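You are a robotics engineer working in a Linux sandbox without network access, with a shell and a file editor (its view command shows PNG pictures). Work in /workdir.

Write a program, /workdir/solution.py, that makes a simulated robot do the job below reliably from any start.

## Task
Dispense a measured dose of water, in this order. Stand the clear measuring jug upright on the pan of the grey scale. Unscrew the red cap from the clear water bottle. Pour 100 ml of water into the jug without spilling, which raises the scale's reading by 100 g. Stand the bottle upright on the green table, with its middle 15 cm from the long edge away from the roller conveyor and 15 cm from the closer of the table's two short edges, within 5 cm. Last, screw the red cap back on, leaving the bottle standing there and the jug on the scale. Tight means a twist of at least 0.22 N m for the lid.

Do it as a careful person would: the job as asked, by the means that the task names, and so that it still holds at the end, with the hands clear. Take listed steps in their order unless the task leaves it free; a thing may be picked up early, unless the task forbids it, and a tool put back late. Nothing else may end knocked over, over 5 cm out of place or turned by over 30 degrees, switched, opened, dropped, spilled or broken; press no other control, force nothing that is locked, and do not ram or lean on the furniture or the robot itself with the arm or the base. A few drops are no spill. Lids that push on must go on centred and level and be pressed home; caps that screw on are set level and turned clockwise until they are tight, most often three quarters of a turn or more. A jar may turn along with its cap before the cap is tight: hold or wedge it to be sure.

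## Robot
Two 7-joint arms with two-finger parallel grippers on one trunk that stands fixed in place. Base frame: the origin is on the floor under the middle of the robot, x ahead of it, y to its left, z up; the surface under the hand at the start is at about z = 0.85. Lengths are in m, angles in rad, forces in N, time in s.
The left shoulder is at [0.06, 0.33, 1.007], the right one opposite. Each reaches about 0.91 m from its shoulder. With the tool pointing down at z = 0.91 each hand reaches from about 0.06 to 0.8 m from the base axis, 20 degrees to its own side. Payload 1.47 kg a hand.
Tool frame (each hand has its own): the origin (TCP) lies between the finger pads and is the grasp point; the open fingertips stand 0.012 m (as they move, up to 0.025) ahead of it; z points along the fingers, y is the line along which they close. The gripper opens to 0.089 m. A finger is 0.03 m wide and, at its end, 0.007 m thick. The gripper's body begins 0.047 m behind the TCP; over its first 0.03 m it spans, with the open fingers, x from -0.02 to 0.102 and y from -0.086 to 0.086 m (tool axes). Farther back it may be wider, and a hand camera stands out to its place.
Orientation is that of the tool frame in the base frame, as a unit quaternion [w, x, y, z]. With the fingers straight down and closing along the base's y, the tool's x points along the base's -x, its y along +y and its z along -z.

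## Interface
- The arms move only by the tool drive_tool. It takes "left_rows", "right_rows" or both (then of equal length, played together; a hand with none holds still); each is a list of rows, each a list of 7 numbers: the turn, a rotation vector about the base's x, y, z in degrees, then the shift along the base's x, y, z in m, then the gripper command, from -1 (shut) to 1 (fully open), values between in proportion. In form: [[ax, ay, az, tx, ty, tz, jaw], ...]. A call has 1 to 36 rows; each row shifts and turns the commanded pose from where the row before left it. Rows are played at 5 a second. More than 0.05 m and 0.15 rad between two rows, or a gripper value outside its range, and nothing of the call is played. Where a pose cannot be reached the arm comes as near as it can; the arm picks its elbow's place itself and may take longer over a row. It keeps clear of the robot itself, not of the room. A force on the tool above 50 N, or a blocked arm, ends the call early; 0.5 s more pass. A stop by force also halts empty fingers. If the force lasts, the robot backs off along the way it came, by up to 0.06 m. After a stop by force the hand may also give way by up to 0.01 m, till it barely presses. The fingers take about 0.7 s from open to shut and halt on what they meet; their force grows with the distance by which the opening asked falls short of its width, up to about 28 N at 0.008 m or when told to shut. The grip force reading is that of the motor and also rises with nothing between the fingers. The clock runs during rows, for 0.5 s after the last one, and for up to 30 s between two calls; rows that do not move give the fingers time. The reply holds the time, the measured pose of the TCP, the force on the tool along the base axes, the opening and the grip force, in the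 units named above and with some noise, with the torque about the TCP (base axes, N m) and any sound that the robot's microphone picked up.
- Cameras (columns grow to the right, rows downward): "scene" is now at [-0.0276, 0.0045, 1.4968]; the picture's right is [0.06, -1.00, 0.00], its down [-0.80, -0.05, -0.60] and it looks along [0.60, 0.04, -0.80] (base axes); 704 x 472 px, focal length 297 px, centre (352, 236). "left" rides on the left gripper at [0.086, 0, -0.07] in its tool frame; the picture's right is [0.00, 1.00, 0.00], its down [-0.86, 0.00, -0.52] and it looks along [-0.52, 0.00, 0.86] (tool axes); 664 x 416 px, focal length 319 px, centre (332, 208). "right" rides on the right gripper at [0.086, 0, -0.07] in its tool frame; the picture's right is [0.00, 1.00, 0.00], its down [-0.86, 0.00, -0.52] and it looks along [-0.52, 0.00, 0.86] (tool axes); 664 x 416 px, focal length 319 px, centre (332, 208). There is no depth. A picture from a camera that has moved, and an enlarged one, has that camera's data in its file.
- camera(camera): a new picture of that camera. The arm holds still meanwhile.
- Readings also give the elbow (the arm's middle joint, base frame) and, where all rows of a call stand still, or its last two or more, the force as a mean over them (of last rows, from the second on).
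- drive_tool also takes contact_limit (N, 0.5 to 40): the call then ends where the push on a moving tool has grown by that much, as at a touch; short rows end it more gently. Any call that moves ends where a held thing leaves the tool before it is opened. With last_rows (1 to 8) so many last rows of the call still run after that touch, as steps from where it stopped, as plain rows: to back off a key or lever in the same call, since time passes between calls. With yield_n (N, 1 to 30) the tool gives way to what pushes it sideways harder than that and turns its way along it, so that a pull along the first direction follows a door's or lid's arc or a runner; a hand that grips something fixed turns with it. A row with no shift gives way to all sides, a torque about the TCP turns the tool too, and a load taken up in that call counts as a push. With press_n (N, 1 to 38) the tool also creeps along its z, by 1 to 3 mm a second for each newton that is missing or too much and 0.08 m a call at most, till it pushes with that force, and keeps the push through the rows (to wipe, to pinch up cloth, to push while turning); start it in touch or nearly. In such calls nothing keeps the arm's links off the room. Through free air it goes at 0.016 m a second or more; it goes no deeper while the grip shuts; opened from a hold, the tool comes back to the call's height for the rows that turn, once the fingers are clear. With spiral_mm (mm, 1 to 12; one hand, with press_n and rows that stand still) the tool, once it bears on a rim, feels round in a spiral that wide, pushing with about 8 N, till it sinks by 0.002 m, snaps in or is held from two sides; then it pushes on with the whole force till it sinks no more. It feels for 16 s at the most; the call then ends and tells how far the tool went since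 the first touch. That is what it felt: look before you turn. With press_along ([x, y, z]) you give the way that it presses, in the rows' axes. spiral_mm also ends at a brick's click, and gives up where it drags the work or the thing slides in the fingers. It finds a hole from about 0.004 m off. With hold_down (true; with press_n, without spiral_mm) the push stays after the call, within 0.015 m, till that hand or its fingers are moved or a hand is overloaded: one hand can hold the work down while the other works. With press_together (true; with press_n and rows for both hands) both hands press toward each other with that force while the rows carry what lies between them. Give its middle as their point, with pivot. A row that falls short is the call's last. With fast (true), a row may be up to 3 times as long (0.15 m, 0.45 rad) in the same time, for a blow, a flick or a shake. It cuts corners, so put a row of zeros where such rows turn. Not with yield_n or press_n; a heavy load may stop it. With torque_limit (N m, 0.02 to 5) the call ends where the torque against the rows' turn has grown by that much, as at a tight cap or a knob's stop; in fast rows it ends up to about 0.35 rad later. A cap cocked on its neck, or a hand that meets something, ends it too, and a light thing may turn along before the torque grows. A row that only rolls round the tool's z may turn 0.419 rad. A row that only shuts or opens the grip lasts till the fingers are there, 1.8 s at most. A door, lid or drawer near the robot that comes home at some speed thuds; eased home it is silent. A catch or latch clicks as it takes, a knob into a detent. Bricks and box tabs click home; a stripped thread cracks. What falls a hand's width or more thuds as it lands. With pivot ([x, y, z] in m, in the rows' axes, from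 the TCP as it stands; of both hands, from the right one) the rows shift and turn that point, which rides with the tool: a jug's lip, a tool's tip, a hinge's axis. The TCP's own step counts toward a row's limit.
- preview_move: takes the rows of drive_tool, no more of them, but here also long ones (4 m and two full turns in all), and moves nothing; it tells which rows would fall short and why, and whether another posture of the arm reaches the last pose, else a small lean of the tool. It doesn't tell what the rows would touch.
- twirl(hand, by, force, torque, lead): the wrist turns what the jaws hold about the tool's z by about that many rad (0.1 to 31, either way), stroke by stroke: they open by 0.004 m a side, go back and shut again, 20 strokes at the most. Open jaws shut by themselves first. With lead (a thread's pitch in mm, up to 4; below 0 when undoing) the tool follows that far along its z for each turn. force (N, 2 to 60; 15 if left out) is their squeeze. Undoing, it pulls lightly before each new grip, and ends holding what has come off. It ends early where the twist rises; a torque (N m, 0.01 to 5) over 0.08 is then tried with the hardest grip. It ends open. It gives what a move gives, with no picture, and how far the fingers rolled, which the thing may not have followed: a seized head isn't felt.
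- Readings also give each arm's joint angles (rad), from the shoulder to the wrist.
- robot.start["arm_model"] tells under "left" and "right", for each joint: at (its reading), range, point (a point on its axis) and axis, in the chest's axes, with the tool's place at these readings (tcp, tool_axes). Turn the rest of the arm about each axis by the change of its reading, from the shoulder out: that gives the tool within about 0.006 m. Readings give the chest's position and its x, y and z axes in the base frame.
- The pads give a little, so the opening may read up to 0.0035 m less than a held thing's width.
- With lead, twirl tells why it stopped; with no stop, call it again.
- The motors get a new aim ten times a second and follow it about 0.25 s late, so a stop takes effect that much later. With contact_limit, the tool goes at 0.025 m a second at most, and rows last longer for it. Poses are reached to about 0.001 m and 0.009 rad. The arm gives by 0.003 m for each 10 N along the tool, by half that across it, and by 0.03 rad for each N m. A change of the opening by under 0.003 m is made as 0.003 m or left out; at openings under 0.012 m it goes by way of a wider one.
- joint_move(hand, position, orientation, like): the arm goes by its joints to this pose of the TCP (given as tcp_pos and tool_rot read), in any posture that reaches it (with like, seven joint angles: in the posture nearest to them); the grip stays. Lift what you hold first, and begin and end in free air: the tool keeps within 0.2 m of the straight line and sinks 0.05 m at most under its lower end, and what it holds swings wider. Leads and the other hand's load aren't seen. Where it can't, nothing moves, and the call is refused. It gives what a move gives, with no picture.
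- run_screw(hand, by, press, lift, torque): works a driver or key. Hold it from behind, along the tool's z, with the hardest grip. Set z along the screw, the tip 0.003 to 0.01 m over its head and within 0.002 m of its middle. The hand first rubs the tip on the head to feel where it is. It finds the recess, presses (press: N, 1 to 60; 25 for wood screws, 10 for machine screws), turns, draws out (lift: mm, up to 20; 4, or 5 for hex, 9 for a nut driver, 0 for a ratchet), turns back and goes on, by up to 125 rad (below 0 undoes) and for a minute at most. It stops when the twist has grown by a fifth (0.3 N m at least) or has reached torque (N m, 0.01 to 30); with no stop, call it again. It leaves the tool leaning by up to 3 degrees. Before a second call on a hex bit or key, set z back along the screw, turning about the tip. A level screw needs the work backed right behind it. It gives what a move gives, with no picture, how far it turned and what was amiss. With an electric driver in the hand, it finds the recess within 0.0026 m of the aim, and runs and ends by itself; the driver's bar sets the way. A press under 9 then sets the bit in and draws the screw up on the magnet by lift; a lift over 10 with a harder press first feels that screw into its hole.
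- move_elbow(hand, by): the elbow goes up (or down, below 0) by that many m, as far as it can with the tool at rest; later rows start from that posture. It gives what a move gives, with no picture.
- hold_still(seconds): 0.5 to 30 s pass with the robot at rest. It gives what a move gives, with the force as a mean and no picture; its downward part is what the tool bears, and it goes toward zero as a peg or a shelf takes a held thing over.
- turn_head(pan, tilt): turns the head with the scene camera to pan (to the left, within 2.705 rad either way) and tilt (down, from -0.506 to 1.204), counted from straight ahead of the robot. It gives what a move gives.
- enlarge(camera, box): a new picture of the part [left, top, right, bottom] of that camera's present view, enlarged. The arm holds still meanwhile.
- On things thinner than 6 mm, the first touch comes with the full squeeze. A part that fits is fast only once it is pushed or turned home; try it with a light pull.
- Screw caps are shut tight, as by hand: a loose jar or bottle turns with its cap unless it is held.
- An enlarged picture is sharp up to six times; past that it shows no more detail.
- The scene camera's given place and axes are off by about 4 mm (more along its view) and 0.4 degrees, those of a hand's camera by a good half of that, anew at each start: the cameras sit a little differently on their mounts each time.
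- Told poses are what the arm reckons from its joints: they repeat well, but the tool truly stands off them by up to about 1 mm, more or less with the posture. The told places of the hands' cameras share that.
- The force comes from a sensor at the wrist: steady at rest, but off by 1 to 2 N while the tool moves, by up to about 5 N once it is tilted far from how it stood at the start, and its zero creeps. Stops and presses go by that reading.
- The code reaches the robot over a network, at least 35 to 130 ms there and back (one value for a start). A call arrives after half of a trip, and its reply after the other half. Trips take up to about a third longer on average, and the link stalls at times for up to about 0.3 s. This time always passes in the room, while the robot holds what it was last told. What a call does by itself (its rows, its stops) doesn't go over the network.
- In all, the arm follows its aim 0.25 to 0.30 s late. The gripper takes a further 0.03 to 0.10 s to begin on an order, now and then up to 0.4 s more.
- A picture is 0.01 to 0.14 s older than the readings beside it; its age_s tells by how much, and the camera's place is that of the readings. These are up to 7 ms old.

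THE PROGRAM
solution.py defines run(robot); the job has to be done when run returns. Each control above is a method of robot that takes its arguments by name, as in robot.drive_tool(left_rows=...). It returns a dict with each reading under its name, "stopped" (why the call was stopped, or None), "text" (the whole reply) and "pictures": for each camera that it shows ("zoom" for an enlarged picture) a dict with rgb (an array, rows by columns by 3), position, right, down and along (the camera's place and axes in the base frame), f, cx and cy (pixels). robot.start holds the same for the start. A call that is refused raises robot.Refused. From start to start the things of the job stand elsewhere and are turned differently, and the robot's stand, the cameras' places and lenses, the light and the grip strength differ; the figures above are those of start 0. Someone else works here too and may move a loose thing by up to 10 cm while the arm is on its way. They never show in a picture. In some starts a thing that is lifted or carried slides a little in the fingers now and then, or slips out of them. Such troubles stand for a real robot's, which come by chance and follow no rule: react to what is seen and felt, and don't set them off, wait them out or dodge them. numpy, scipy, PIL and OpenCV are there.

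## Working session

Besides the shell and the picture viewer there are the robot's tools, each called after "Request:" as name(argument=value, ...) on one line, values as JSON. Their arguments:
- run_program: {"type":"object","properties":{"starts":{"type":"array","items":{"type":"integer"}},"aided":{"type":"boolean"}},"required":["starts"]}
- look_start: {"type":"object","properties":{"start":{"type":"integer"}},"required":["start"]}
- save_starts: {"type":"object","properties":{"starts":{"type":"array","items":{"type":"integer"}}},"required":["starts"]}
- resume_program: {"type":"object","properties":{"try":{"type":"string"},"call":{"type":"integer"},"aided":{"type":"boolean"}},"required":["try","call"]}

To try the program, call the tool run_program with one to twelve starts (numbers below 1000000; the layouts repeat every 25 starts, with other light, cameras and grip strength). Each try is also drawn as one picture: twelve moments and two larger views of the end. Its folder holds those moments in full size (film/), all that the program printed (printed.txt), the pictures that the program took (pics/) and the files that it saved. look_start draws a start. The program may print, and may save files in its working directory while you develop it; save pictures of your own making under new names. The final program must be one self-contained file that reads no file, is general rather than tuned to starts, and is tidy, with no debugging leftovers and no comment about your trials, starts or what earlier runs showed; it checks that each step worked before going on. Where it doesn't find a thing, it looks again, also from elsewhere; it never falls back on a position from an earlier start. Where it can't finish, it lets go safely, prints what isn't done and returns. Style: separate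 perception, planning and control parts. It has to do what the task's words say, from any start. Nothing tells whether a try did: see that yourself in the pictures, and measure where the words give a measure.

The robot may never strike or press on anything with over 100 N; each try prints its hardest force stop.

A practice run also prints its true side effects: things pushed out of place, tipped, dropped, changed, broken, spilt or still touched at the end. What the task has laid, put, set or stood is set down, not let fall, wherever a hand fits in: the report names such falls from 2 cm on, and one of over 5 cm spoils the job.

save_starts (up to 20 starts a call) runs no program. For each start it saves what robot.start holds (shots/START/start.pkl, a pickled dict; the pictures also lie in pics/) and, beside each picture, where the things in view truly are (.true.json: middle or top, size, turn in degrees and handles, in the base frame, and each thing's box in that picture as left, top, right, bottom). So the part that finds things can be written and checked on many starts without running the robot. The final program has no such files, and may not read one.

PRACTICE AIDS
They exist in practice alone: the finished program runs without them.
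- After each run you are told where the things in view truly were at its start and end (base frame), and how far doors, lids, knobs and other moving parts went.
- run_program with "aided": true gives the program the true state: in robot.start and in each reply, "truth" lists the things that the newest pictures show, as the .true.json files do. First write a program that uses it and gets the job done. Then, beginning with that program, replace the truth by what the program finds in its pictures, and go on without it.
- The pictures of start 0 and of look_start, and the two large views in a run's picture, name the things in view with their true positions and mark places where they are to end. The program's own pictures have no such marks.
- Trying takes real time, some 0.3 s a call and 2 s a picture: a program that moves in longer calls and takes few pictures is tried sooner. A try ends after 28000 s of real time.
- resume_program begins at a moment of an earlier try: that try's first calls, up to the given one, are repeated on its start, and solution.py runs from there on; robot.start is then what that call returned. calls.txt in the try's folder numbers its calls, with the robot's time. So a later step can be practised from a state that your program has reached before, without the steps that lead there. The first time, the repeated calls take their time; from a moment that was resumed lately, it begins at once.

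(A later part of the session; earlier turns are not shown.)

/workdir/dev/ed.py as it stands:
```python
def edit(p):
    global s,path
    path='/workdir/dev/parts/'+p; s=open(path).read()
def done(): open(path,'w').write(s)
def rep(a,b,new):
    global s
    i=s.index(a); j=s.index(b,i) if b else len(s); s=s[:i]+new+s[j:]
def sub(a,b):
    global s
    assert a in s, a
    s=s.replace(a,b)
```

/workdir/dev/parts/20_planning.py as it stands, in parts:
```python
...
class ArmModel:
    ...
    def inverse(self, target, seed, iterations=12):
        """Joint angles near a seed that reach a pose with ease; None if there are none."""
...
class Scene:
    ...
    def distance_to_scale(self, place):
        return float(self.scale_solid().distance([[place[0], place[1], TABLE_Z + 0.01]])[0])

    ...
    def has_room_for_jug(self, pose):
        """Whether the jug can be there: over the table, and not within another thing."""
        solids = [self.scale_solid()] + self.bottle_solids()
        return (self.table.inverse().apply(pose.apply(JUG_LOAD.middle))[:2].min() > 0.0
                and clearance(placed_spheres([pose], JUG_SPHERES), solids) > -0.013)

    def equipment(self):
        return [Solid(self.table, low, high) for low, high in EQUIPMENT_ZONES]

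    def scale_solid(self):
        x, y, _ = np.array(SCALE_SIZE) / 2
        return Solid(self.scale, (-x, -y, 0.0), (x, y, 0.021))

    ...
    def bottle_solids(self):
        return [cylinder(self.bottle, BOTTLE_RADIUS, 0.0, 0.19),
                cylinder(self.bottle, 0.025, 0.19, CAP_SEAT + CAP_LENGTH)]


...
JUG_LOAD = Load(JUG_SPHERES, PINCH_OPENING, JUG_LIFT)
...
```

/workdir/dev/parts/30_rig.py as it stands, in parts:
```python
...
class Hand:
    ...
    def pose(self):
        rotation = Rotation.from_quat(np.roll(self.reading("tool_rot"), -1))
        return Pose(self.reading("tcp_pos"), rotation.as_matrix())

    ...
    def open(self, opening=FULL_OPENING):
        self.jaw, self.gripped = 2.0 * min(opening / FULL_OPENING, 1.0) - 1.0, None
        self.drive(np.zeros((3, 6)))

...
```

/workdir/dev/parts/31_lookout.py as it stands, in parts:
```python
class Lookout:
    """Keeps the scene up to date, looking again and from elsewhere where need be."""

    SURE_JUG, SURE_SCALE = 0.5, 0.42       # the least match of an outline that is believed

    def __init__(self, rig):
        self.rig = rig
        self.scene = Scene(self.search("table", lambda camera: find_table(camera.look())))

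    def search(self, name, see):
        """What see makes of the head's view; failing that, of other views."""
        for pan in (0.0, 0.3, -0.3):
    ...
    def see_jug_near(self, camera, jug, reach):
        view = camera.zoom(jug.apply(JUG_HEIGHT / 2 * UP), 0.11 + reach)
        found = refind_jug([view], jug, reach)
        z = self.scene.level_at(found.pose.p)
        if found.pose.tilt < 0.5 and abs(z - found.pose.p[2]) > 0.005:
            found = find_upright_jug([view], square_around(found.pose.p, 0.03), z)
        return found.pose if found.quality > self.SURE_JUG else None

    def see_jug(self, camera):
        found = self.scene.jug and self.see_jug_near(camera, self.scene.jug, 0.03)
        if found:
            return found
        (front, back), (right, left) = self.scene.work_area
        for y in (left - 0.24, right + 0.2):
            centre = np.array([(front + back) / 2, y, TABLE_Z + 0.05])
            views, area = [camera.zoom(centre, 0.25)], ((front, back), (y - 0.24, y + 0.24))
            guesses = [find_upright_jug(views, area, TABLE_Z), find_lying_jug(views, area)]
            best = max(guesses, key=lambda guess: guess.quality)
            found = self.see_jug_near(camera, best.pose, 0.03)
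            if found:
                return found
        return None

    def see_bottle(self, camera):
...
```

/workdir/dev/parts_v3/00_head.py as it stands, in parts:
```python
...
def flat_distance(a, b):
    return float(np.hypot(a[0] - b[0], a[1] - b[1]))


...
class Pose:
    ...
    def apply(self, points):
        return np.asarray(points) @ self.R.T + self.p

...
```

```bash
cd /workdir; cat > /tmp/e.py <<'EOF'
exec(open('/workdir/dev/ed.py').read())
edit('20_planning.py')
rep('''        solids = [self.scale_solid()] + self.bottle_solids()
        return (self.table''','''
    def equipment''','''        middle = pose.apply(JUG_LOAD.middle)
        return (self.table.inverse().apply(middle)[:2].min() > 0.02
                and flat_distance(middle, self.bottle.p) > 0.06
                and (pose.tilt < 0.5 or self.distance_to_scale(middle) > 0.0))
''')
done()
edit('31_lookout.py')
sub('SURE_JUG, SURE_SCALE = 0.5, 0.42 ','SURE_JUG, SURE_SCALE = 0.43, 0.42')
sub('''            best = max(guesses, key=lambda guess: guess.quality)
            found = self.see_jug_near(camera, best.pose, 0.03)
            if found:
                return found
        return None
''','''            sightings += [guess for guess in guesses if self.scene.has_room_for_jug(guess.pose)]
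        best = max(sightings, key=lambda guess: guess.quality, default=None)
        return best and self.see_jug_near(camera, best.pose, 0.03)
''')
sub('''        (front, back), (right, left) = self.scene.work_area
        for y in (left - 0.24, right + 0.2):
            centre''','''        (front, back), (right, left) = self.scene.work_area
        sightings = []
        for y in (left - 0.24, right + 0.2):
            centre''')
done()
EOF
python /tmp/e.py; dev/build.sh dev
```

```text
2240 solution.py
```

Request:
run_program(starts=[128,153,178,203,228,253], aided=true)

```text
start 128: the program ran to its end; ended at 557 s after 350 calls; force stops 0; side effects: none; picture: runs/030_start128/film.png
truly, at the start (base frame, m): measuring jug middle [0.497, 0.176, 0.898], turned 137.0 degrees; kitchen scale pan top [0.65, 0.002, 0.868], turned 180.0 degrees; deionised water bottle middle [0.441, -0.013, 0.971], turned -136.0 degrees; deburring table top [0.45, 0.13, 0.85], turned 180.0 degrees; lid middle [0.441, -0.013, 1.085], turned -136.0 degrees
truly, at the end (base frame, m): measuring jug middle [0.663, -0.008, 0.94], turned -44.0 degrees; kitchen scale pan top [0.65, 0.002, 0.868], turned 180.0 degrees; deionised water bottle middle [0.445, -0.202, 0.971], turned -152.0 degrees; deburring table top [0.45, 0.13, 0.85], turned 180.0 degrees; lid middle [0.445, -0.202, 1.086], turned 115.0 degrees
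truly, parts that move: kitchen scale tare button slides from 0 (shut) to 2 (open) mm: -0 at the start, -0 to -0 on the way, -0 at the end; abrasive disc turns from 0 (shut) to 360 (open) degrees: 0 at the start, 0 to 0 on the way, 0 at the end; deburrer switch turns from 0 (shut) to 60 (open) degrees: 0 at the start, 0 to 0 on the way, 0 at the end
Poured 99 g.
All steps are done.

start 153: the program ran to its end; ended at 163 s after 75 calls; force stops 0; side effects: none; picture: runs/030_start153/film.png
truly, at the start (base frame, m): measuring jug middle [0.497, 0.176, 0.898], turned 137.0 degrees; kitchen scale pan top [0.65, 0.002, 0.868], turned 180.0 degrees; deionised water bottle middle [0.441, -0.013, 0.971], turned -136.0 degrees; deburring table top [0.45, 0.13, 0.85], turned 180.0 degrees; lid middle [0.441, -0.013, 1.085], turned -136.0 degrees; kitchen scale tare button middle [0.595, 0.106, 0.869], slid to -0.0 (shut 0.0, open 0.002)
truly, at the end (base frame, m): measuring jug middle [0.498, 0.182, 0.898], turned 137.0 degrees; kitchen scale pan top [0.65, 0.002, 0.868], turned 180.0 degrees; deionised water bottle middle [0.441, -0.013, 0.971], turned -136.0 degrees; deburring table top [0.45, 0.13, 0.85], turned 180.0 degrees
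truly, parts that move: kitchen scale tare button slides from 0 (shut) to 2 (open) mm: -0 at the start, -0 to -0 on the way, -0 at the end
Trying again: the left hand met something.
Trying again: the left hand met something.
Trying again: the left hand met something.
Trying again: the left hand met something.
Stopped: the left hand met something. Not done: stand the jug on the scale; unscrew the cap; pour the water; stand the bottle in its place; screw the cap on; clear the hands.

start 178: the program ran to its end; ended at 541 s after 346 calls; force stops 0; side effects: none; picture: runs/030_start178/film.png
truly, at the start (base frame, m): measuring jug middle [0.497, 0.176, 0.898], turned 137.0 degrees; kitchen scale pan top [0.65, 0.002, 0.868], turned 180.0 degrees; deionised water bottle middle [0.441, -0.013, 0.971], turned -136.0 degrees; deburring table top [0.45, 0.13, 0.85], turned 180.0 degrees; lid middle [0.441, -0.013, 1.085], turned -136.0 degrees; kitchen scale tare button middle [0.595, 0.106, 0.869], slid to -0.0 (shut 0.0, open 0.002); silver tube sample middle [0.491, 0.398, 0.87], turned -83.0 degrees
truly, at the end (base frame, m): measuring jug middle [0.659, -0.011, 0.94], turned -49.0 degrees; kitchen scale pan top [0.65, 0.002, 0.868], turned 180.0 degrees; deionised water bottle middle [0.435, -0.199, 0.971], turned -149.0 degrees; deburring table top [0.45, 0.13, 0.85], turned 180.0 degrees; lid middle [0.435, -0.199, 1.086], turned 117.0 degrees
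truly, parts that move: kitchen scale tare button slides from 0 (shut) to 2 (open) mm: -0 at the start, -0 to -0 on the way, -0 at the end; abrasive disc turns from 0 (shut) to 360 (open) degrees: 0 at the start, 0 to 0 on the way, 0 at the end; deburrer switch turns from 0 (shut) to 60 (open) degrees: 0 at the start, 0 to 0 on the way, 0 at the end
Poured 99 g.
All steps are done.

start 203: the program ran to its end; ended at 607 s after 374 calls; force stops 0; side effects: none; picture: runs/030_start203/film.png
truly, at the start (base frame, m): measuring jug middle [0.497, 0.176, 0.898], turned 137.0 degrees; kitchen scale pan top [0.65, 0.002, 0.868], turned 180.0 degrees; deionised water bottle middle [0.441, -0.013, 0.971], turned -136.0 degrees; deburring table top [0.45, 0.13, 0.85], turned 180.0 degrees; lid middle [0.441, -0.013, 1.085], turned -136.0 degrees
truly, at the end (base frame, m): measuring jug middle [0.658, -0.01, 0.94], turned -44.0 degrees; kitchen scale pan top [0.65, 0.002, 0.868], turned 180.0 degrees; deionised water bottle middle [0.435, -0.202, 0.971], turned -148.0 degrees; deburring table top [0.45, 0.13, 0.85], turned 180.0 degrees; lid middle [0.435, -0.202, 1.086], turned 93.0 degrees
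truly, parts that move: kitchen scale tare button slides from 0 (shut) to 2 (open) mm: -0 at the start, -0 to -0 on the way, -0 at the end; abrasive disc turns from 0 (shut) to 360 (open) degrees: 0 at the start, 0 to 0 on the way, 0 at the end; deburrer switch turns from 0 (shut) to 60 (open) degrees: 0 at the start, 0 to 0 on the way, 0 at the end
Trying again: the jug has been moved.
Trying again: joint_move was refused: it found no way there; nothing moved.
Poured 99 g.
All steps are done.

start 228: the program ran to its end; ended at 163 s after 75 calls; force stops 0; side effects: none; picture: runs/030_start228/film.png
truly, at the start (base frame, m): measuring jug middle [0.497, 0.176, 0.898], turned 137.0 degrees; kitchen scale pan top [0.65, 0.002, 0.868], turned 180.0 degrees; deionised water bottle middle [0.441, -0.013, 0.971], turned -136.0 degrees; deburring table top [0.45, 0.13, 0.85], turned 180.0 degrees; lid middle [0.441, -0.013, 1.085], turned -136.0 degrees
truly, at the end (base frame, m): measuring jug middle [0.502, 0.183, 0.898], turned 137.0 degrees; kitchen scale pan top [0.65, 0.002, 0.868], turned 180.0 degrees; deionised water bottle middle [0.44, -0.013, 0.971], turned -135.0 degrees; deburring table top [0.45, 0.13, 0.85], turned 180.0 degrees
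truly, parts that move: kitchen scale tare button slides from 0 (shut) to 2 (open) mm: -0 at the start, -0 to -0 on the way, -0 at the end
Trying again: the left hand met something.
Trying again: the left hand met something.
Trying again: the left hand met something.
Trying again: the left hand met something.
Stopped: the left hand met something. Not done: stand the jug on the scale; unscrew the cap; pour the water; stand the bottle in its place; screw the cap on; clear the hands.

start 253: the program ran to its end; ended at 592 s after 367 calls; force stops 0; side effects: none; picture: runs/030_start253/film.png
truly, at the start (base frame, m): measuring jug middle [0.497, 0.176, 0.898], turned 137.0 degrees; kitchen scale pan top [0.65, 0.002, 0.868], turned 180.0 degrees; deionised water bottle middle [0.441, -0.013, 0.971], turned -136.0 degrees; deburring table top [0.45, 0.13, 0.85], turned 180.0 degrees; lid middle [0.441, -0.013, 1.085], turned -136.0 degrees
truly, at the end (base frame, m): measuring jug middle [0.658, -0.008, 0.94], turned -50.0 degrees; kitchen scale pan top [0.65, 0.002, 0.868], turned 180.0 degrees; deionised water bottle middle [0.441, -0.188, 0.971], turned -149.0 degrees; deburring table top [0.45, 0.13, 0.85], turned 180.0 degrees; lid middle [0.441, -0.188, 1.086], turned 115.0 degrees
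truly, parts that move: kitchen scale tare button slides from 0 (shut) to 2 (open) mm: -0 at the start, -0 to -0 on the way, -0 at the end; abrasive disc turns from 0 (shut) to 360 (open) degrees: 0 at the start, 0 to 0 on the way, 0 at the end; deburrer switch turns from 0 (shut) to 60 (open) degrees: 0 at the start, 0 to 0 on the way, 0 at the end
Poured 100 g.
All steps are done.
```

```bash
cd /workdir; cat > dev/lg.sh <<'EOF'
#!/bin/bash
# lg.sh run from to : compact log excerpt by line numbers
sed -n "$2,$3p" /workdir/runs/$1/log.txt | grep -v "^== \(back_away\|withdraw\|free_hands\)\|exception in" | sed 's/; the commanded pose.*//; s/the force on the tool/F/' | cut -c1-${4:-210}
EOF
chmod +x dev/lg.sh; dev/lg.sh 030_start153 13 62; echo; dev/lg.sh 030_start228 22 46; echo;  dev/lg.sh 030_start178 22 46
```

```text
    find_table -> P([ 0.2942 -0.3435  0.85  ] z[0. 0. 1.] yaw -1 tilt 0)
8 t=None camera camera=scene
    find_scale -> S(P([0.6621 0.024  0.85  ] z[0. 0. 1.] yaw -91 tilt 0) q=0.69)
9 t=None enlarge camera=scene box=[301, 166, 388, 253]
    find_scale -> S(P([0.6595 0.0248 0.85  ] z[0. 0. 1.] yaw 90 tilt 0) q=0.75)
10 t=None camera camera=scene
    find_bottle -> [ 0.4481 -0.0082  0.85  ]
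11 t=None enlarge camera=scene box=[190, 134, 364, 307]
    find_upright_jug -> S(P([ 0.5658 -0.0104  0.85  ] z[0. 0. 1.] yaw -150 tilt 0) q=0.34)
    find_lying_jug -> S(P([0.5659 0.225  0.8985] z[-0.7  -0.71  0.07] yaw 137 tilt 86) q=0.63)
12 t=None enlarge camera=scene box=[318, 134, 491, 307]
    find_upright_jug -> S(P([ 0.646  -0.3684  0.85  ] z[0. 0. 1.] yaw -69 tilt 0) q=0.39)
    find_lying_jug -> S(P([ 0.7393 -0.3097  0.8985] z[-0.48 -0.87  0.07] yaw 153 tilt 86) q=0.38)
13 t=None enlarge camera=scene box=[238, 182, 340, 283]
    find_lying_jug -> S(P([0.5666 0.225  0.8985] z[-0.7  -0.71  0.07] yaw 138 tilt 86) q=0.68)
== place_jug
== pinch_jug
14 t=25.1 joint_move hand=left | [0.4119, 0.1311, 1.1995] q[0.7, -0.1, 0.2, 1.7, -0.8, 1.9, -1.7] F[0.3, -0.2, 0.1] T[0.0, 0.02, 0.02] w0.0888
15 t=26.1 hold_still seconds=0.5 L F[-0.1, 0.1, 0.1] T[-0.04, 0.0, -0.03] R F[0.1, 0.0, 0.0]
16 t=27.7 drive_tool left_rows=3 | [0.4123, 0.1313, 1.1994] q[0.7, -0.1, 0.2, 1.7, -0.8, 1.9, -1.7] F[0.0, 0.1, 0.0] T[-0.03, -0.01, -0.02] w0.0422
17 t=None enlarge camera=scene box=[291, 139, 420, 268]
    find_bottle -> [ 0.4479 -0.0086  0.85  ]
18 t=37.7 drive_tool left_rows=24 contact_limit=4.0 | [0.4125, 0.1313, 0.9818] q[0.7, -0.1, 0.2, 2.2, -0.8, 1.4, -1.3] F[-0.3, 0.0, 0.8] T[-0.02, -0.02, 0.0] w0.0422 {'stopped': "stopped in row 24 (left hand): 
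      truth jug [0.498, 0.177, 0.898] 137.0 86 
== clear_up
19 t=38.9 drive_tool right_rows=3 | [0.28, -0.46, 1.2695] q[-0.0, -0.5, -0.3, 1.6, -0.1, 2.1, 1.2] F[0.2, -0.1, 0.2] T[0.02, 0.02, 0.0] w0.0888
20 t=40.3 drive_tool left_rows=3 | [0.4125, 0.1322, 0.982] q[0.7, -0.1, 0.2, 2.2, -0.8, 1.4, -1.4] F[0.3, -0.3, 0.2] T[-0.01, 0.04, 0.03] w0.0622
      truth jug [0.498, 0.178, 0.898] 137.0 86 
21 t=42.5 drive_tool left_rows=8 | [0.3883, 0.0947, 1.2] q[0.7, -0.1, 0.3, 1.6, -0.7, 1.9, -1.7] F[0.3, -0.4, -0.1] T[0.04, 0.01, 0.03] w0.0622
22 t=46.5 joint_move hand=left | [0.2798, 0.4603, 1.27] q[-0.0, -0.5, -0.3, 1.6, -0.1, 2.1, 1.2] F[0.1, -0.1, 0.4] T[0.01, 0.01, 0.0] w0.0622
23 t=47.6 hold_still seconds=0.5 L F[0.2, 0.2, 0.1] T[-0.02, 0.03, -0.01] R F[-0.2, 0.1, 0.2]
24 t=None enlarge camera=scene box=[300, 167, 387, 254]
    find_scale -> S(P([0.6596 0.0249 0.85  ] z[0. 0. 1.] yaw 90 tilt 0) q=0.76)
25 t=None enlarge camera=scene box=[291, 139, 420, 268]
    find_bottle -> [ 0.4479 -0.0085  0.85  ]
26 t=None enlarge camera=scene box=[239, 181, 340, 283]
    find_lying_jug -> S(P([0.567  0.226  0.8985] z[-0.7  -0.71  0.07] yaw 137 tilt 86) q=0.68)
== place_jug
== pinch_jug
27 t=54.0 joint_move hand=left | [0.4122, 0.1333, 1.1998] q[0.7, -0.1, 0.2, 1.7, -0.8, 1.8, -1.7] F[0.0, 0.1, 0.0] T[-0.02, 0.0, -0.02] w0.0625
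28 t=55.1 hold_still seconds=0.5 L F[0.0, 0.1, 0.0] T[-0.03, -0.01, -0.01] R F[0.1, -0.1, 0.0]
29 t=56.5 drive_tool left_rows=3 | [0.4124, 0.1335, 1.1994] q[0.7, -0.1, 0.2, 1.7, -0.8, 1.8, -1.7] F[-0.1, -0.1, 0.3] T[-0.03, 0.01, -0.02] w0.0422
30 t=None enlarge camera=scene box=[291, 139, 420, 268]

    find_lying_jug -> S(P([0.5676 0.2227 0.8985] z[-0.69 -0.72  0.07] yaw 138 tilt 86) q=0.54)
12 t=None enlarge camera=scene box=[317, 120, 512, 314]
    find_upright_jug -> S(P([ 0.6529 -0.372   0.85  ] z[0. 0. 1.] yaw -74 tilt 0) q=0.34)
    find_lying_jug -> S(P([ 0.6968 -0.2882  0.8985] z[-0.5  -0.87  0.07] yaw 152 tilt 86) q=0.37)
13 t=None enlarge camera=scene box=[225, 175, 340, 289]
    find_lying_jug -> S(P([0.5684 0.2229 0.8985] z[-0.69 -0.72  0.07] yaw 138 tilt 86) q=0.55)
== place_jug
== pinch_jug
14 t=25.7 joint_move hand=left | [0.415, 0.1277, 1.1994] q[0.7, -0.1, 0.2, 1.7, -0.8, 1.9, -1.7] F[-0.5, -0.1, 0.3] T[-0.02, -0.03, -0.04] w0.0889
15 t=26.8 hold_still seconds=0.5 L F[-0.6, 0.0, 0.3] T[-0.03, -0.04, -0.05] R F[0.2, -0.2, 0.1]
16 t=28.5 drive_tool left_rows=3 | [0.415, 0.128, 1.1994] q[0.7, -0.1, 0.2, 1.7, -0.8, 1.9, -1.7] F[-0.5, 0.0, 0.3] T[-0.03, -0.02, -0.04] w0.0416
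17 t=None enlarge camera=scene box=[285, 126, 430, 271]
    find_bottle -> [ 0.452  -0.0116  0.85  ]
18 t=38.4 drive_tool left_rows=24 contact_limit=4.0 | [0.4153, 0.1274, 0.9812] q[0.7, -0.0, 0.2, 2.2, -0.8, 1.4, -1.3] F[-0.8, 0.0, 0.2] T[-0.01, -0.05, -0.06] w0.0416 {'stopped': "stopped in row 24 (left hand)
      truth jug [0.498, 0.177, 0.898] 137.0 86 
== clear_up
19 t=39.6 drive_tool right_rows=3 | [0.2803, -0.4597, 1.2705] q[-0.0, -0.5, -0.3, 1.6, -0.1, 2.1, 1.2] F[0.1, -0.2, -0.3] T[0.02, 0.01, 0.0] w0.0889
20 t=41.1 drive_tool left_rows=3 | [0.415, 0.1282, 0.9814] q[0.7, -0.0, 0.2, 2.2, -0.8, 1.4, -1.3] F[-0.6, -0.1, 0.3] T[-0.03, -0.04, -0.06] w0.0616

    find_lying_jug -> S(P([0.5578 0.2229 0.8985] z[-0.7  -0.71  0.07] yaw 137 tilt 86) q=0.62)
12 t=None enlarge camera=scene box=[311, 116, 519, 324]
    find_upright_jug -> S(P([ 0.628  -0.3634  0.85  ] z[0. 0. 1.] yaw -64 tilt 0) q=0.38)
    find_lying_jug -> S(P([ 0.7339 -0.3124  0.8985] z[-0.49 -0.87  0.07] yaw 152 tilt 86) q=0.37)
13 t=None enlarge camera=scene box=[216, 173, 338, 295]
    find_lying_jug -> S(P([0.5581 0.2228 0.8985] z[-0.7  -0.71  0.07] yaw 137 tilt 86) q=0.67)
== place_jug
== pinch_jug
14 t=25.1 joint_move hand=left | [0.4027, 0.1299, 1.1998] q[0.7, -0.1, 0.2, 1.7, -0.8, 1.9, -1.7] F[0.2, -0.6, -0.5] T[0.12, 0.01, 0.05] w0.0887
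15 t=26.2 hold_still seconds=0.5 L F[0.1, -0.3, -0.5] T[0.09, 0.0, 0.02] R F[0.0, 0.0, 0.1]
16 t=27.8 drive_tool left_rows=3 | [0.4028, 0.1304, 1.1997] q[0.7, -0.1, 0.2, 1.7, -0.8, 1.9, -1.7] F[0.2, -0.4, -0.5] T[0.1, 0.01, 0.03] w0.0415
17 t=None enlarge camera=scene box=[280, 122, 435, 277]
    find_bottle -> [ 0.4397 -0.011   0.85  ]
18 t=37.8 drive_tool left_rows=24 contact_limit=4.0 | [0.4029, 0.1307, 0.967] q[0.7, -0.1, 0.2, 2.2, -0.8, 1.4, -1.3] F[0.3, -0.4, -0.5] T[0.1, 0.01, 0.03] w0.0415
19 t=38.8 hold_still seconds=0.5 L F[0.3, -0.1, -0.6] T[0.08, 0.01, 0.02] R F[-0.1, -0.3, -0.2]
20 t=None camera camera=left
    find_lying_jug -> S(P([0.5552 0.2153 0.8985] z[-0.69 -0.72  0.07] yaw 138 tilt 86) q=0.51)
21 t=40.1 drive_tool left_rows=1 | [0.4008, 0.1223, 0.9667] q[0.7, -0.0, 0.2, 2.2, -0.8, 1.4, -1.3] F[0.3, -0.1, -0.4] T[0.06, 0.03, 0.02] w0.0415
22 t=43.1 drive_tool left_rows=12 contact_limit=4.0 | [0.4256, 0.1599, 0.9257] q[0.7, -0.0, 0.2, 2.3, -0.8, 1.2, -1.3] F[0.2, -0.5, -0.6] T[0.11, 0.0, 0.03] w0.0415
23 t=44.7 hold_still seconds=1.0 L F[0.2, -0.2, -0.6] T[0.08, 0.0, 0.02] R F[0.1, 0.2, -0.1]
    REST left None [ 0.31 -0.26 -0.54]
24 t=46.5 drive_tool left_rows=4 | [0.4266, 0.158, 0.929] q[0.7, -0.0, 0.2, 2.3, -0.8, 1.2, -1.3] F[1.2, -0.7, 6.6] T[-0.28, -0.19, 0.08] w0.008
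      truth jug [0.497, 0.174, 0.899] 136.0 86  INHAND [-0.0325 -0.04    0.0588]
25 t=None camera camera=left
26 t=None enlarge camera=scene box=[220, 174, 342, 296]
```

```bash
cd /workdir; n=$(grep -n REFUSED runs/030_start203/log.txt | head -1 | cut -d: -f1); dev/lg.sh 030_start203 28 $((n+40)) 190 | grep -v "hold_still\|enlarge"
```

```text
== place_jug
== pinch_jug
14 t=25.7 joint_move hand=left | [0.4017, 0.1239, 1.1995] q[0.7, -0.1, 0.3, 1.7, -0.8, 1.9, -1.7] F[0.1, -0.6, -0.6] T[0.06, 0.0, 0.04] w0.0887
16 t=28.5 drive_tool left_rows=3 | [0.4017, 0.1242, 1.1996] q[0.7, -0.1, 0.3, 1.7, -0.8, 1.9, -1.7] F[0.0, -0.5, -0.8] T[0.09, -0.03, 0.03] w0.042
    find_bottle -> [ 0.4404 -0.0151  0.85  ]
18 t=38.7 drive_tool left_rows=24 contact_limit=4.0 | [0.4018, 0.124, 0.9665] q[0.7, -0.0, 0.2, 2.2, -0.8, 1.4, -1.3] F[-0.1, -0.6, -0.8] T[0.09, -0.04, 0.03] w0.042
20 t=None camera camera=left
    find_lying_jug -> S(P([0.5573 0.2219 0.8985] z[-0.67 -0.74  0.07] yaw 139 tilt 86) q=0.42)
21 t=41.4 drive_tool left_rows=1 | [0.4051, 0.1272, 0.9661] q[0.7, -0.0, 0.2, 2.2, -0.8, 1.4, -1.3] F[0.1, -0.4, -0.8] T[0.07, -0.02, 0.02] w0.042
22 t=44.4 drive_tool left_rows=12 contact_limit=4.0 | [0.4287, 0.1651, 0.926] q[0.6, -0.0, 0.2, 2.3, -0.8, 1.2, -1.3] F[0.0, -0.7, -1.0] T[0.12, -0.04, 0.04] w0.042
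    REST left None [ 0.12 -0.66 -0.95]
24 t=47.9 drive_tool left_rows=4 | [0.429, 0.1635, 0.9283] q[0.6, -0.0, 0.2, 2.3, -0.8, 1.2, -1.3] F[0.2, -0.9, 3.5] T[-0.14, -0.24, 0.0] w0.0083
      truth jug [0.496, 0.176, 0.899] 136.0 86  INHAND [-0.0292 -0.0407  0.0547]
25 t=None camera camera=left
    refit_pinched_jug -> S(P([0.5529 0.2234 0.8985] z[-0.68 -0.73  0.07] yaw 139 tilt 86) q=0.29)
== pinch_jug -> <<run_path>.Hand object at 0x7f6ef6aee7b0>
== carry_jug
27 t=50.7 drive_tool left_rows=6 | [0.4291, 0.1629, 0.969] q[0.6, -0.1, 0.2, 2.3, -0.8, 1.3, -1.4] F[0.1, -0.4, -2.5] T[0.06, 0.07, 0.02] w0.0083
      truth jug [0.496, 0.176, 0.939] 136.0 86  INHAND [-0.029  -0.0405  0.0554]
    REST left jug [ 0.03 -0.45 -2.54]
    REST left jug [ 0.   -0.43 -2.53]
30 t=54.9 drive_tool left_rows=4 contact_limit=3.0 | [0.4176, 0.1607, 0.9781] q[0.6, -0.2, 0.2, 2.3, -0.7, 1.3, -1.3] F[0.2, -0.4, -2.5] T[0.05, 0.1, 0.03] w0.0083
      truth jug [0.482, 0.179, 0.947] 152.0 78  INHAND [-0.0282 -0.0404  0.055 ]
    REST left jug [ 0.06 -0.45 -2.35]
32 t=57.6 drive_tool left_rows=4 contact_limit=3.0 | [0.4074, 0.1575, 0.991] q[0.6, -0.3, 0.1, 2.3, -0.5, 1.2, -1.2] F[0.4, -0.2, -2.3] T[-0.01, 0.14, 0.03] w0.0083
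      truth jug [0.469, 0.181, 0.958] 170.0 69  INHAND [-0.0288 -0.0401  0.0548]
    REST left jug [ 0.09 -0.22 -2.19]
34 t=60.3 drive_tool left_rows=4 contact_limit=3.0 | [0.399, 0.1558, 1.0015] q[0.6, -0.4, 0.1, 2.3, -0.4, 1.2, -1.1] F[0.0, 0.3, -2.1] T[-0.07, 0.11, 0.01] w0.0083
      truth jug [0.457, 0.183, 0.965] -170.0 59  INHAND [-0.0288 -0.0398  0.0549]
      truth jug [0.458, 0.183, 0.965] -170.0 59  INHAND [-0.0293 -0.0406  0.055 ]
    REST left jug [ 0.08 -0.1  -2.05]
36 t=63.0 drive_tool left_rows=4 contact_limit=3.0 | [0.3921, 0.1562, 1.0091] q[0.6, -0.5, 0.0, 2.4, -0.2, 1.1, -1.0] F[0.6, -0.7, -2.1] T[0.02, 0.12, 0.03] w0.0083
      truth jug [0.446, 0.186, 0.968] -150.0 48  INHAND [-0.029  -0.0398  0.0553]
      truth jug [0.446, 0.186, 0.969] -149.0 48  INHAND [-0.0293 -0.0402  0.0546]
    REST left jug [ 0.07 -0.3  -2.09]
38 t=65.6 drive_tool left_rows=4 contact_limit=3.0 | [0.4104, 0.1582, 1.0177] q[0.5, -0.5, -0.0, 2.4, -0.1, 0.9, -0.9] F[-0.1, -0.4, -2.2] T[-0.02, 0.05, 0.02] w0.0083
      truth jug [0.461, 0.188, 0.973] -132.0 37  INHAND [-0.0286 -0.0406  0.0546]
    REST left jug [ 0.05 -0.35 -2.23]
40 t=68.2 drive_tool left_rows=4 contact_limit=3.0 | [0.429, 0.1637, 1.0232] q[0.5, -0.5, -0.1, 2.5, -0.0, 0.8, -0.8] F[0.2, -0.5, -2.1] T[0.0, 0.07, 0.01] w0.0083
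      truth jug [0.476, 0.192, 0.974] -116.0 25  INHAND [-0.0279 -0.0407  0.0547]
      truth jug [0.475, 0.192, 0.974] -116.0 25  INHAND [-0.0285 -0.04    0.0545]
    REST left jug [ 0.17 -0.45 -2.13]
42 t=70.8 drive_tool left_rows=4 contact_limit=3.0 | [0.4472, 0.1709, 1.0257] q[0.5, -0.6, -0.2, 2.6, 0.1, 0.6, -0.8] F[0.5, -0.4, -2.3] T[-0.04, 0.07, -0.01] w0.0083
      truth jug [0.49, 0.197, 0.972] -104.0 13  INHAND [-0.0288 -0.0401  0.0544]
    REST left jug [ 0.36 -0.46 -2.23]
44 t=73.5 drive_tool left_rows=4 contact_limit=3.0 | [0.4652, 0.1812, 1.0239] q[0.6, -0.6, -0.3, 2.7, 0.3, 0.4, -0.8] F[0.4, -0.5, -2.4] T[-0.04, 0.04, 0.0] w0.0083
      truth jug [0.506, 0.203, 0.966] -93.0 1  INHAND [-0.0285 -0.0404  0.0552]
    REST left jug [ 0.38 -0.49 -2.33]
    find_scale -> S(P([0.6484 0.0173 0.85  ] z[0. 0. 1.] yaw 90 tilt 0) q=0.76)
== lower
47 t=78.2 drive_tool left_rows=14 contact_limit=3.0 | [0.4659, 0.1801, 0.9808] q[0.7, -0.5, -0.4, 2.7, 0.4, 0.3, -0.8] F[0.0, -0.6, -0.7] T[-0.11, -0.03, 0.01] w0.0083 {'stopped': "stopped i
      truth jug [0.507, 0.202, 0.923] -93.0 1  INHAND [-0.0283 -0.0407  0.0552]
48 t=79.9 drive_tool left_rows=3 | [0.4657, 0.1808, 0.9805] q[0.7, -0.5, -0.4, 2.7, 0.4, 0.3, -0.8] F[0.5, -0.5, -1.0] T[0.0, -0.02, -0.01] w0.0417
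      truth jug [0.507, 0.202, 0.922] -93.0 0 
49 t=82.2 drive_tool left_rows=8 | [0.4363, 0.2057, 1.1923] q[0.4, -0.7, -0.2, 2.3, 0.2, 1.0, -0.6] F[0.4, -0.5, -1.2] T[-0.01, -0.05, 0.0] w0.0417
50 t=85.2 joint_move hand=left | [0.2802, 0.4606, 1.2703] q[-0.0, -0.5, -0.3, 1.6, -0.1, 2.1, 1.2] F[0.1, -0.1, -0.3] T[0.03, 0.01, 0.0] w0.0417
    find_scale -> S(P([0.6484 0.0174 0.85  ] z[0. 0. 1.] yaw 90 tilt 0) q=0.77)
    find_upright_jug -> S(P([0.505  0.2158 0.85  ] z[0. 0. 1.] yaw -91 tilt 0) q=0.82)
== pinch_jug
54 t=91.1 joint_move hand=left | [0.531, 0.2753, 1.1928] q[0.4, -0.2, -0.4, 1.7, 0.3, 1.4, -0.8] F[0.1, -0.2, -0.3] T[0.02, -0.01, 0.01] w0.0417
56 t=93.5 drive_tool left_rows=3 | [0.5308, 0.2754, 1.193] q[0.4, -0.2, -0.4, 1.7, 0.3, 1.4, -0.8] F[0.2, -0.2, -0.5] T[0.02, 0.0, 0.0] w0.0417
    find_bottle -> [ 0.4403 -0.0151  0.85  ]
58 t=101.0 drive_tool left_rows=17 contact_limit=4.0 | [0.5306, 0.2759, 1.0265] q[0.4, -0.2, -0.4, 2.2, 0.3, 0.9, -1.0] F[0.1, -0.2, -0.5] T[0.02, -0.01, 0.0] w0.0417
      truth jug [0.475, 0.272, 0.922] -94.0 0 
60 t=None camera camera=left
    find_upright_jug -> S(P([0.4929 0.1934 0.85  ] z[0. 0. 1.] yaw -47 tilt 0) q=0.18)
== clear_up
61 t=103.7 drive_tool right_rows=3 | [0.2802, -0.4602, 1.2706] q[-0.0, -0.5, -0.3, 1.6, -0.1, 2.1, 1.2] F[0.3, 0.0, 0.2] T[0.0, 0.04, 0.01] w0.0887
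62 t=105.2 drive_tool left_rows=3 | [0.5305, 0.2759, 1.0267] q[0.4, -0.2, -0.4, 2.2, 0.3, 0.9, -1.0] F[0.1, -0.3, -0.5] T[0.02, -0.02, 0.01] w0.0615
63 t=107.2 drive_tool left_rows=7 | [0.5154, 0.2965, 1.1939] q[0.3, -0.2, -0.4, 1.7, 0.3, 1.4, -0.8] F[0.2, -0.4, -0.2] T[0.05, 0.0, 0.0] w0.0615
64 t=110.5 joint_move hand=left | [0.2794, 0.4605, 1.2698] q[-0.0, -0.5, -0.3, 1.6, -0.1, 2.1, 1.3] F[0.0, 0.0, -0.1] T[0.0, 0.0, 0.01] w0.0615
    find_scale -> S(P([0.6485 0.0173 0.85  ] z[0. 0. 1.] yaw 90 tilt 0) q=0.77)
    find_bottle -> [ 0.4403 -0.0151  0.85  ]
    find_upright_jug -> S(P([0.5012 0.2529 0.85  ] z[0. 0. 1.] yaw 110 tilt 0) q=0.20)
    find_upright_jug -> S(P([0.4733 0.2842 0.85  ] z[0. 0. 1.] yaw -93 tilt 0) q=0.70)
    find_lying_jug -> S(P([0.5789 0.3183 0.8985] z[-0.96 -0.26  0.07] yaw 107 tilt 86) q=0.38)
    find_upright_jug -> S(P([ 0.6376 -0.371   0.85  ] z[0. 0. 1.] yaw -64 tilt 0) q=0.37)
    find_lying_jug -> S(P([ 0.6573 -0.274   0.8985] z[-0.5  -0.86  0.07] yaw -32 tilt 86) q=0.40)
    find_upright_jug -> S(P([0.4733 0.2849 0.85  ] z[0. 0. 1.] yaw -93 tilt 0) q=0.72)
== place_jug
== pinch_jug
72 t=120.5 joint_move hand=left | [0.5001, 0.3438, 1.193] q[0.4, -0.3, -0.5, 1.7, 0.3, 1.4, -1.0] F[0.3, -0.1, -0.4] T[0.0, 0.02, -0.01] w0.0615
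74 t=123.1 drive_tool left_rows=3 | [0.5001, 0.3437, 1.193] q[0.4, -0.3, -0.5, 1.7, 0.3, 1.4, -1.0] F[0.2, -0.2, -0.3] T[0.02, 0.0, -0.01] w0.0417
    find_bottle -> [ 0.4404 -0.0151  0.85  ]
76 t=130.6 drive_tool left_rows=17 contact_limit=4.0 | [0.5004, 0.3434, 1.0268] q[0.3, -0.3, -0.5, 2.2, 0.3, 1.0, -1.1] F[0.3, -0.2, -0.3] T[0.02, 0.01, 0.0] w0.0417
78 t=None camera camera=left
    find_upright_jug -> S(P([0.4758 0.2863 0.85  ] z[0. 0. 1.] yaw -95 tilt 0) q=0.69)
79 t=132.9 drive_tool left_rows=1 | [0.5033, 0.3452, 1.027] q[0.3, -0.3, -0.5, 2.2, 0.3, 1.0, -1.1] F[0.6, 0.1, -0.4] T[-0.01, 0.03, -0.03] w0.0417
80 t=136.2 drive_tool left_rows=13 contact_limit=4.0 | [0.5177, 0.3243, 0.9723] q[0.4, -0.2, -0.5, 2.3, 0.4, 0.8, -1.2] F[0.3, -0.2, -0.4] T[0.01, 0.01, 0.0] w0.0417
    REST left None [ 0.24 -0.19 -0.4 ]
82 t=139.8 drive_tool left_rows=4 | [0.5176, 0.3246, 0.9724] q[0.4, -0.2, -0.5, 2.3, 0.4, 0.8, -1.2] F[0.3, 0.2, -0.3] T[0.09, -0.09, 0.02] w0.006
      truth jug [0.48, 0.269, 0.923] -89.0 1  INHAND [-0.0083  0.0619  0.0552]
83 t=None camera camera=left
    refit_pinched_jug -> S(P([0.4799 0.2828 0.85  ] z[0. 0. 1.] yaw -90 tilt 0) q=0.53)
== pinch_jug -> <<run_path>.Hand object at 0x7f6ef6aee7b0>
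== carry_jug
85 t=142.4 drive_tool left_rows=6 | [0.5172, 0.3255, 1.0124] q[0.4, -0.2, -0.5, 2.2, 0.3, 0.9, -1.1] F[0.4, -0.3, -2.2] T[0.09, -0.04, -0.02] w0.006
      truth jug [0.48, 0.27, 0.963] -89.0 1  INHAND [-0.0079  0.0617  0.0551]
    REST left jug [ 0.32 -0.27 -2.13]
    REST left jug [ 0.31 -0.26 -2.15]
88 t=147.3 drive_tool left_rows=4 contact_limit=3.0 | [0.5346, 0.2923, 1.0123] q[0.4, -0.2, -0.4, 2.2, 0.3, 0.8, -0.9] F[0.5, -0.2, -1.9] T[0.1, -0.02, -0.02] w0.006
      truth jug [0.503, 0.233, 0.963] -83.0 0  INHAND [-0.0079  0.0621  0.055 ]
      truth jug [0.503, 0.234, 0.963] -83.0 0  INHAND [-0.0082  0.0615  0.055 ]
    REST left jug [ 0.26 -0.2  -2.06]
90 t=150.6 drive_tool left_rows=4 contact_limit=3.0 | [0.5509, 0.2601, 1.0124] q[0.4, -0.2, -0.3, 2.2, 0.3, 0.8, -0.8] F[0.6, 0.3, -2.2] T[0.01, -0.02, -0.02] w0.006
      truth jug [0.526, 0.198, 0.963] -77.0 1  INHAND [-0.0073  0.0619  0.0551]
      truth jug [0.525, 0.199, 0.963] -77.0 0  INHAND [-0.0084  0.0616  0.0547]
    REST left jug [ 0.27 -0.15 -2.06]
92 t=153.8 drive_tool left_rows=4 contact_limit=3.0 | [0.5671, 0.2272, 1.0118] q[0.4, -0.1, -0.3, 2.2, 0.3, 0.7, -0.6] F[0.3, -0.2, -2.1] T[0.1, -0.02, -0.01] w0.006
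      truth jug [0.547, 0.163, 0.962] -72.0 0  INHAND [-0.0083  0.0625  0.055 ]
      truth jug [0.548, 0.164, 0.962] -72.0 0  INHAND [-0.008   0.0614  0.0556]
    REST left jug [ 0.34 -0.2  -2.17]
94 t=157.2 drive_tool left_rows=4 contact_limit=3.0 | [0.5828, 0.1938, 1.0119] q[0.4, -0.1, -0.2, 2.1, 0.2, 0.7, -0.4] F[0.2, -0.1, -2.1] T[0.09, -0.04, 0.01] w0.006
      truth jug [0.57, 0.128, 0.963] -66.0 1  INHAND [-0.0075  0.0618  0.0548]
      truth jug [0.569, 0.129, 0.963] -66.0 1  INHAND [-0.0086  0.0616  0.0545]
    REST left jug [ 0.22 -0.18 -2.1 ]
96 t=160.5 drive_tool left_rows=4 contact_limit=3.0 | [0.5991, 0.1607, 1.0118] q[0.5, 0.0, -0.2, 2.1, 0.1, 0.6, -0.1] F[0.3, -0.3, -2.1] T[0.11, -0.01, 0.0] w0.006
      truth jug [0.592, 0.094, 0.962] -61.0 0  INHAND [-0.0083  0.0623  0.055 ]
      truth jug [0.592, 0.095, 0.962] -61.0 0  INHAND [-0.0084  0.0616  0.0551]
    REST left jug [ 0.34 -0.25 -2.21]
98 t=163.8 drive_tool left_rows=4 contact_limit=3.0 | [0.6147, 0.1258, 1.0122] q[0.5, 0.1, -0.1, 2.0, 0.0, 0.6, 0.1] F[0.3, -0.3, -2.3] T[0.12, -0.02, 0.03] w0.006
      truth jug [0.615, 0.059, 0.962] -55.0 0  INHAND [-0.008   0.0617  0.0558]
      truth jug [0.615, 0.059, 0.963] -55.0 0  INHAND [-0.0077  0.062   0.0551]
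    REST left jug [ 0.23 -0.31 -2.23]
100 t=167.1 drive_tool left_rows=4 contact_limit=3.0 | [0.6302, 0.0913, 1.0124] q[0.5, 0.2, -0.1, 1.9, -0.0, 0.7, 0.3] F[0.3, -0.2, -2.1] T[0.1, 0.0, 0.0] w0.006
      truth jug [0.636, 0.024, 0.963] -49.0 1  INHAND [-0.0085  0.0624  0.0551]
      truth jug [0.636, 0.025, 0.963] -49.0 1  INHAND [-0.0086  0.0616  0.055 ]
    REST left jug [ 0.25 -0.18 -2.2 ]
102 t=170.5 drive_tool left_rows=4 contact_limit=3.0 | [0.6452, 0.0556, 1.0117] q[0.6, 0.3, -0.2, 1.7, -0.1, 0.7, 0.5] F[0.4, -0.2, -2.3] T[0.11, 0.01, 0.02] w0.006
      truth jug [0.658, -0.01, 0.962] -43.0 0  INHAND [-0.0084  0.062   0.055 ]
    REST left jug [ 0.28 -0.22 -2.31]
    find_scale -> S(P([0.6482 0.0173 0.85  ] z[0. 0. 1.] yaw 90 tilt 0) q=0.72)
== lower
105 t=174.3 drive_tool left_rows=10 contact_limit=3.0 | [0.6452, 0.056, 0.9904] q[0.6, 0.3, -0.2, 1.8, -0.1, 0.7, 0.5] F[0.6, -0.4, -0.5] T[0.1, -0.06, 0.02] w0.006 {'stopped': "stopped in r
      truth jug [0.658, -0.01, 0.941] -43.0 0  INHAND [-0.0084  0.0623  0.0549]
106 t=176.0 drive_tool left_rows=3 | [0.6452, 0.056, 0.9905] q[0.6, 0.3, -0.1, 1.8, -0.1, 0.7, 0.5] F[0.3, -0.3, -0.6] T[0.02, -0.01, 0.02] w0.042
      truth jug [0.658, -0.01, 0.94] -44.0 0 
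107 t=178.2 drive_tool left_rows=7 | [0.6194, 0.0605, 1.1928] q[0.6, 0.2, -0.1, 1.3, -0.1, 1.2, 0.5] F[0.1, -0.3, -0.5] T[0.03, -0.03, 0.03] w0.042
108 t=180.2 joint_move hand=left | [0.2791, 0.46, 1.2705] q[-0.0, -0.5, -0.3, 1.6, -0.1, 2.1, 1.3] F[-0.1, -0.1, 0.1] T[0.01, -0.01, 0.0] w0.042
    find_scale -> S(P([0.6482 0.0174 0.85  ] z[0. 0. 1.] yaw 90 tilt 0) q=0.73)
    find_upright_jug -> S(P([ 0.6478 -0.0018  0.868 ] z[0. 0. 1.] yaw -43 tilt 0) q=0.60)
== open_bottle
== hold_bottle
    find_bottle -> [ 0.4404 -0.0151  0.85  ]
113 joint_move REFUSED joint_move was refused: it found no way there; nothing moved
== clear_up
114 t=183.7 drive_tool right_rows=3 | [0.2802, -0.4602, 1.2706] q[-0.0, -0.5, -0.3, 1.6, -0.1, 2.1, 1.2] F[0.1, -0.1, 0.3] T[0.01, 0.01, 0.0] w0.0887
115 t=185.2 drive_tool left_rows=3 | [0.2799, 0.46, 1.2702] q[-0.0, -0.5, -0.3, 1.6, -0.1, 2.1, 1.3] F[-0.2, 0.0, 0.0] T[-0.01, -0.03, 0.0] w0.0621
    find_scale -> S(P([0.6482 0.0175 0.85  ] z[0. 0. 1.] yaw 90 tilt 0) q=0.73)
    find_bottle -> [ 0.4404 -0.0151  0.85  ]
    find_upright_jug -> S(P([ 0.648  -0.0017  0.868 ] z[0. 0. 1.] yaw -43 tilt 0) q=0.60)
== open_bottle
== hold_bottle
    find_bottle -> [ 0.4404 -0.0151  0.85  ]
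120 t=190.5 joint_move hand=left | [0.4498, 0.0001, 1.2848] q[1.0, -0.5, -0.1, 2.2, -1.6, 0.8, -1.5] F[0.7, -1.5, -1.9] T[-0.03, -0.28, 0.17] w0.0621
122 t=193.1 drive_tool left_rows=3 | [0.45, 0.0004, 1.285] q[1.0, -0.5, -0.1, 2.2, -1.6, 0.8, -1.5] F[0.7, -1.4, -1.8] T[-0.02, -0.28, 0.15] w0.0887
123 t=194.6 drive_tool left_rows=4 | [0.3432, 0.0061, 1.274] q[1.1, -0.7, 0.1, 2.4, -1.5, 1.0, -1.5] F[0.6, -1.3, -1.7] T[-0.04, -0.27, 0.15] w0.0887
    find_bottle -> None
125 t=None camera camera=scene
    find_bottle -> None
126 t=207.7 drive_tool left_rows=30 contact_limit=4.0 | [0.343, 0.0054, 0.9748] q[1.0, -0.2, 0.3, 2.8, -1.9, 1.2, -0.5] F[0.5, -1.6, -1.5] T[-0.03, -0.22, 0.19] w0.0887
    find_bottle -> [ 0.4404 -0.0151  0.85  ]
== grip_bottle
== sight_neck
128 t=209.6 joint_move hand=right | [0.4401, -0.0143, 1.2138] q[0.6, 0.2, 0.2, 1.0, -0.0, 1.9, 1.6] F[0.4, -0.1, 0.7] T[0.04, 0.06, 0.0] w0.0887
130 t=211.8 drive_tool right_rows=2 | [0.4412, -0.0155, 1.1642] q[0.6, 0.1, 0.2, 1.3, -0.0, 1.7, 1.6] F[-0.1, 0.2, 0.7] T[-0.03, -0.02, 0.0] w0.0887
    find_bottle -> [ 0.4416 -0.0135  0.85  ]
133 t=218.6 drive_tool right_rows=24 | [0.4411, -0.0152, 1.1637] q[0.4, 0.1, 0.3, 1.3, -0.0, 1.7, -1.5] F[0.1, 0.0, -0.7] T[0.0, 0.03, 0.01] w0.0887
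```

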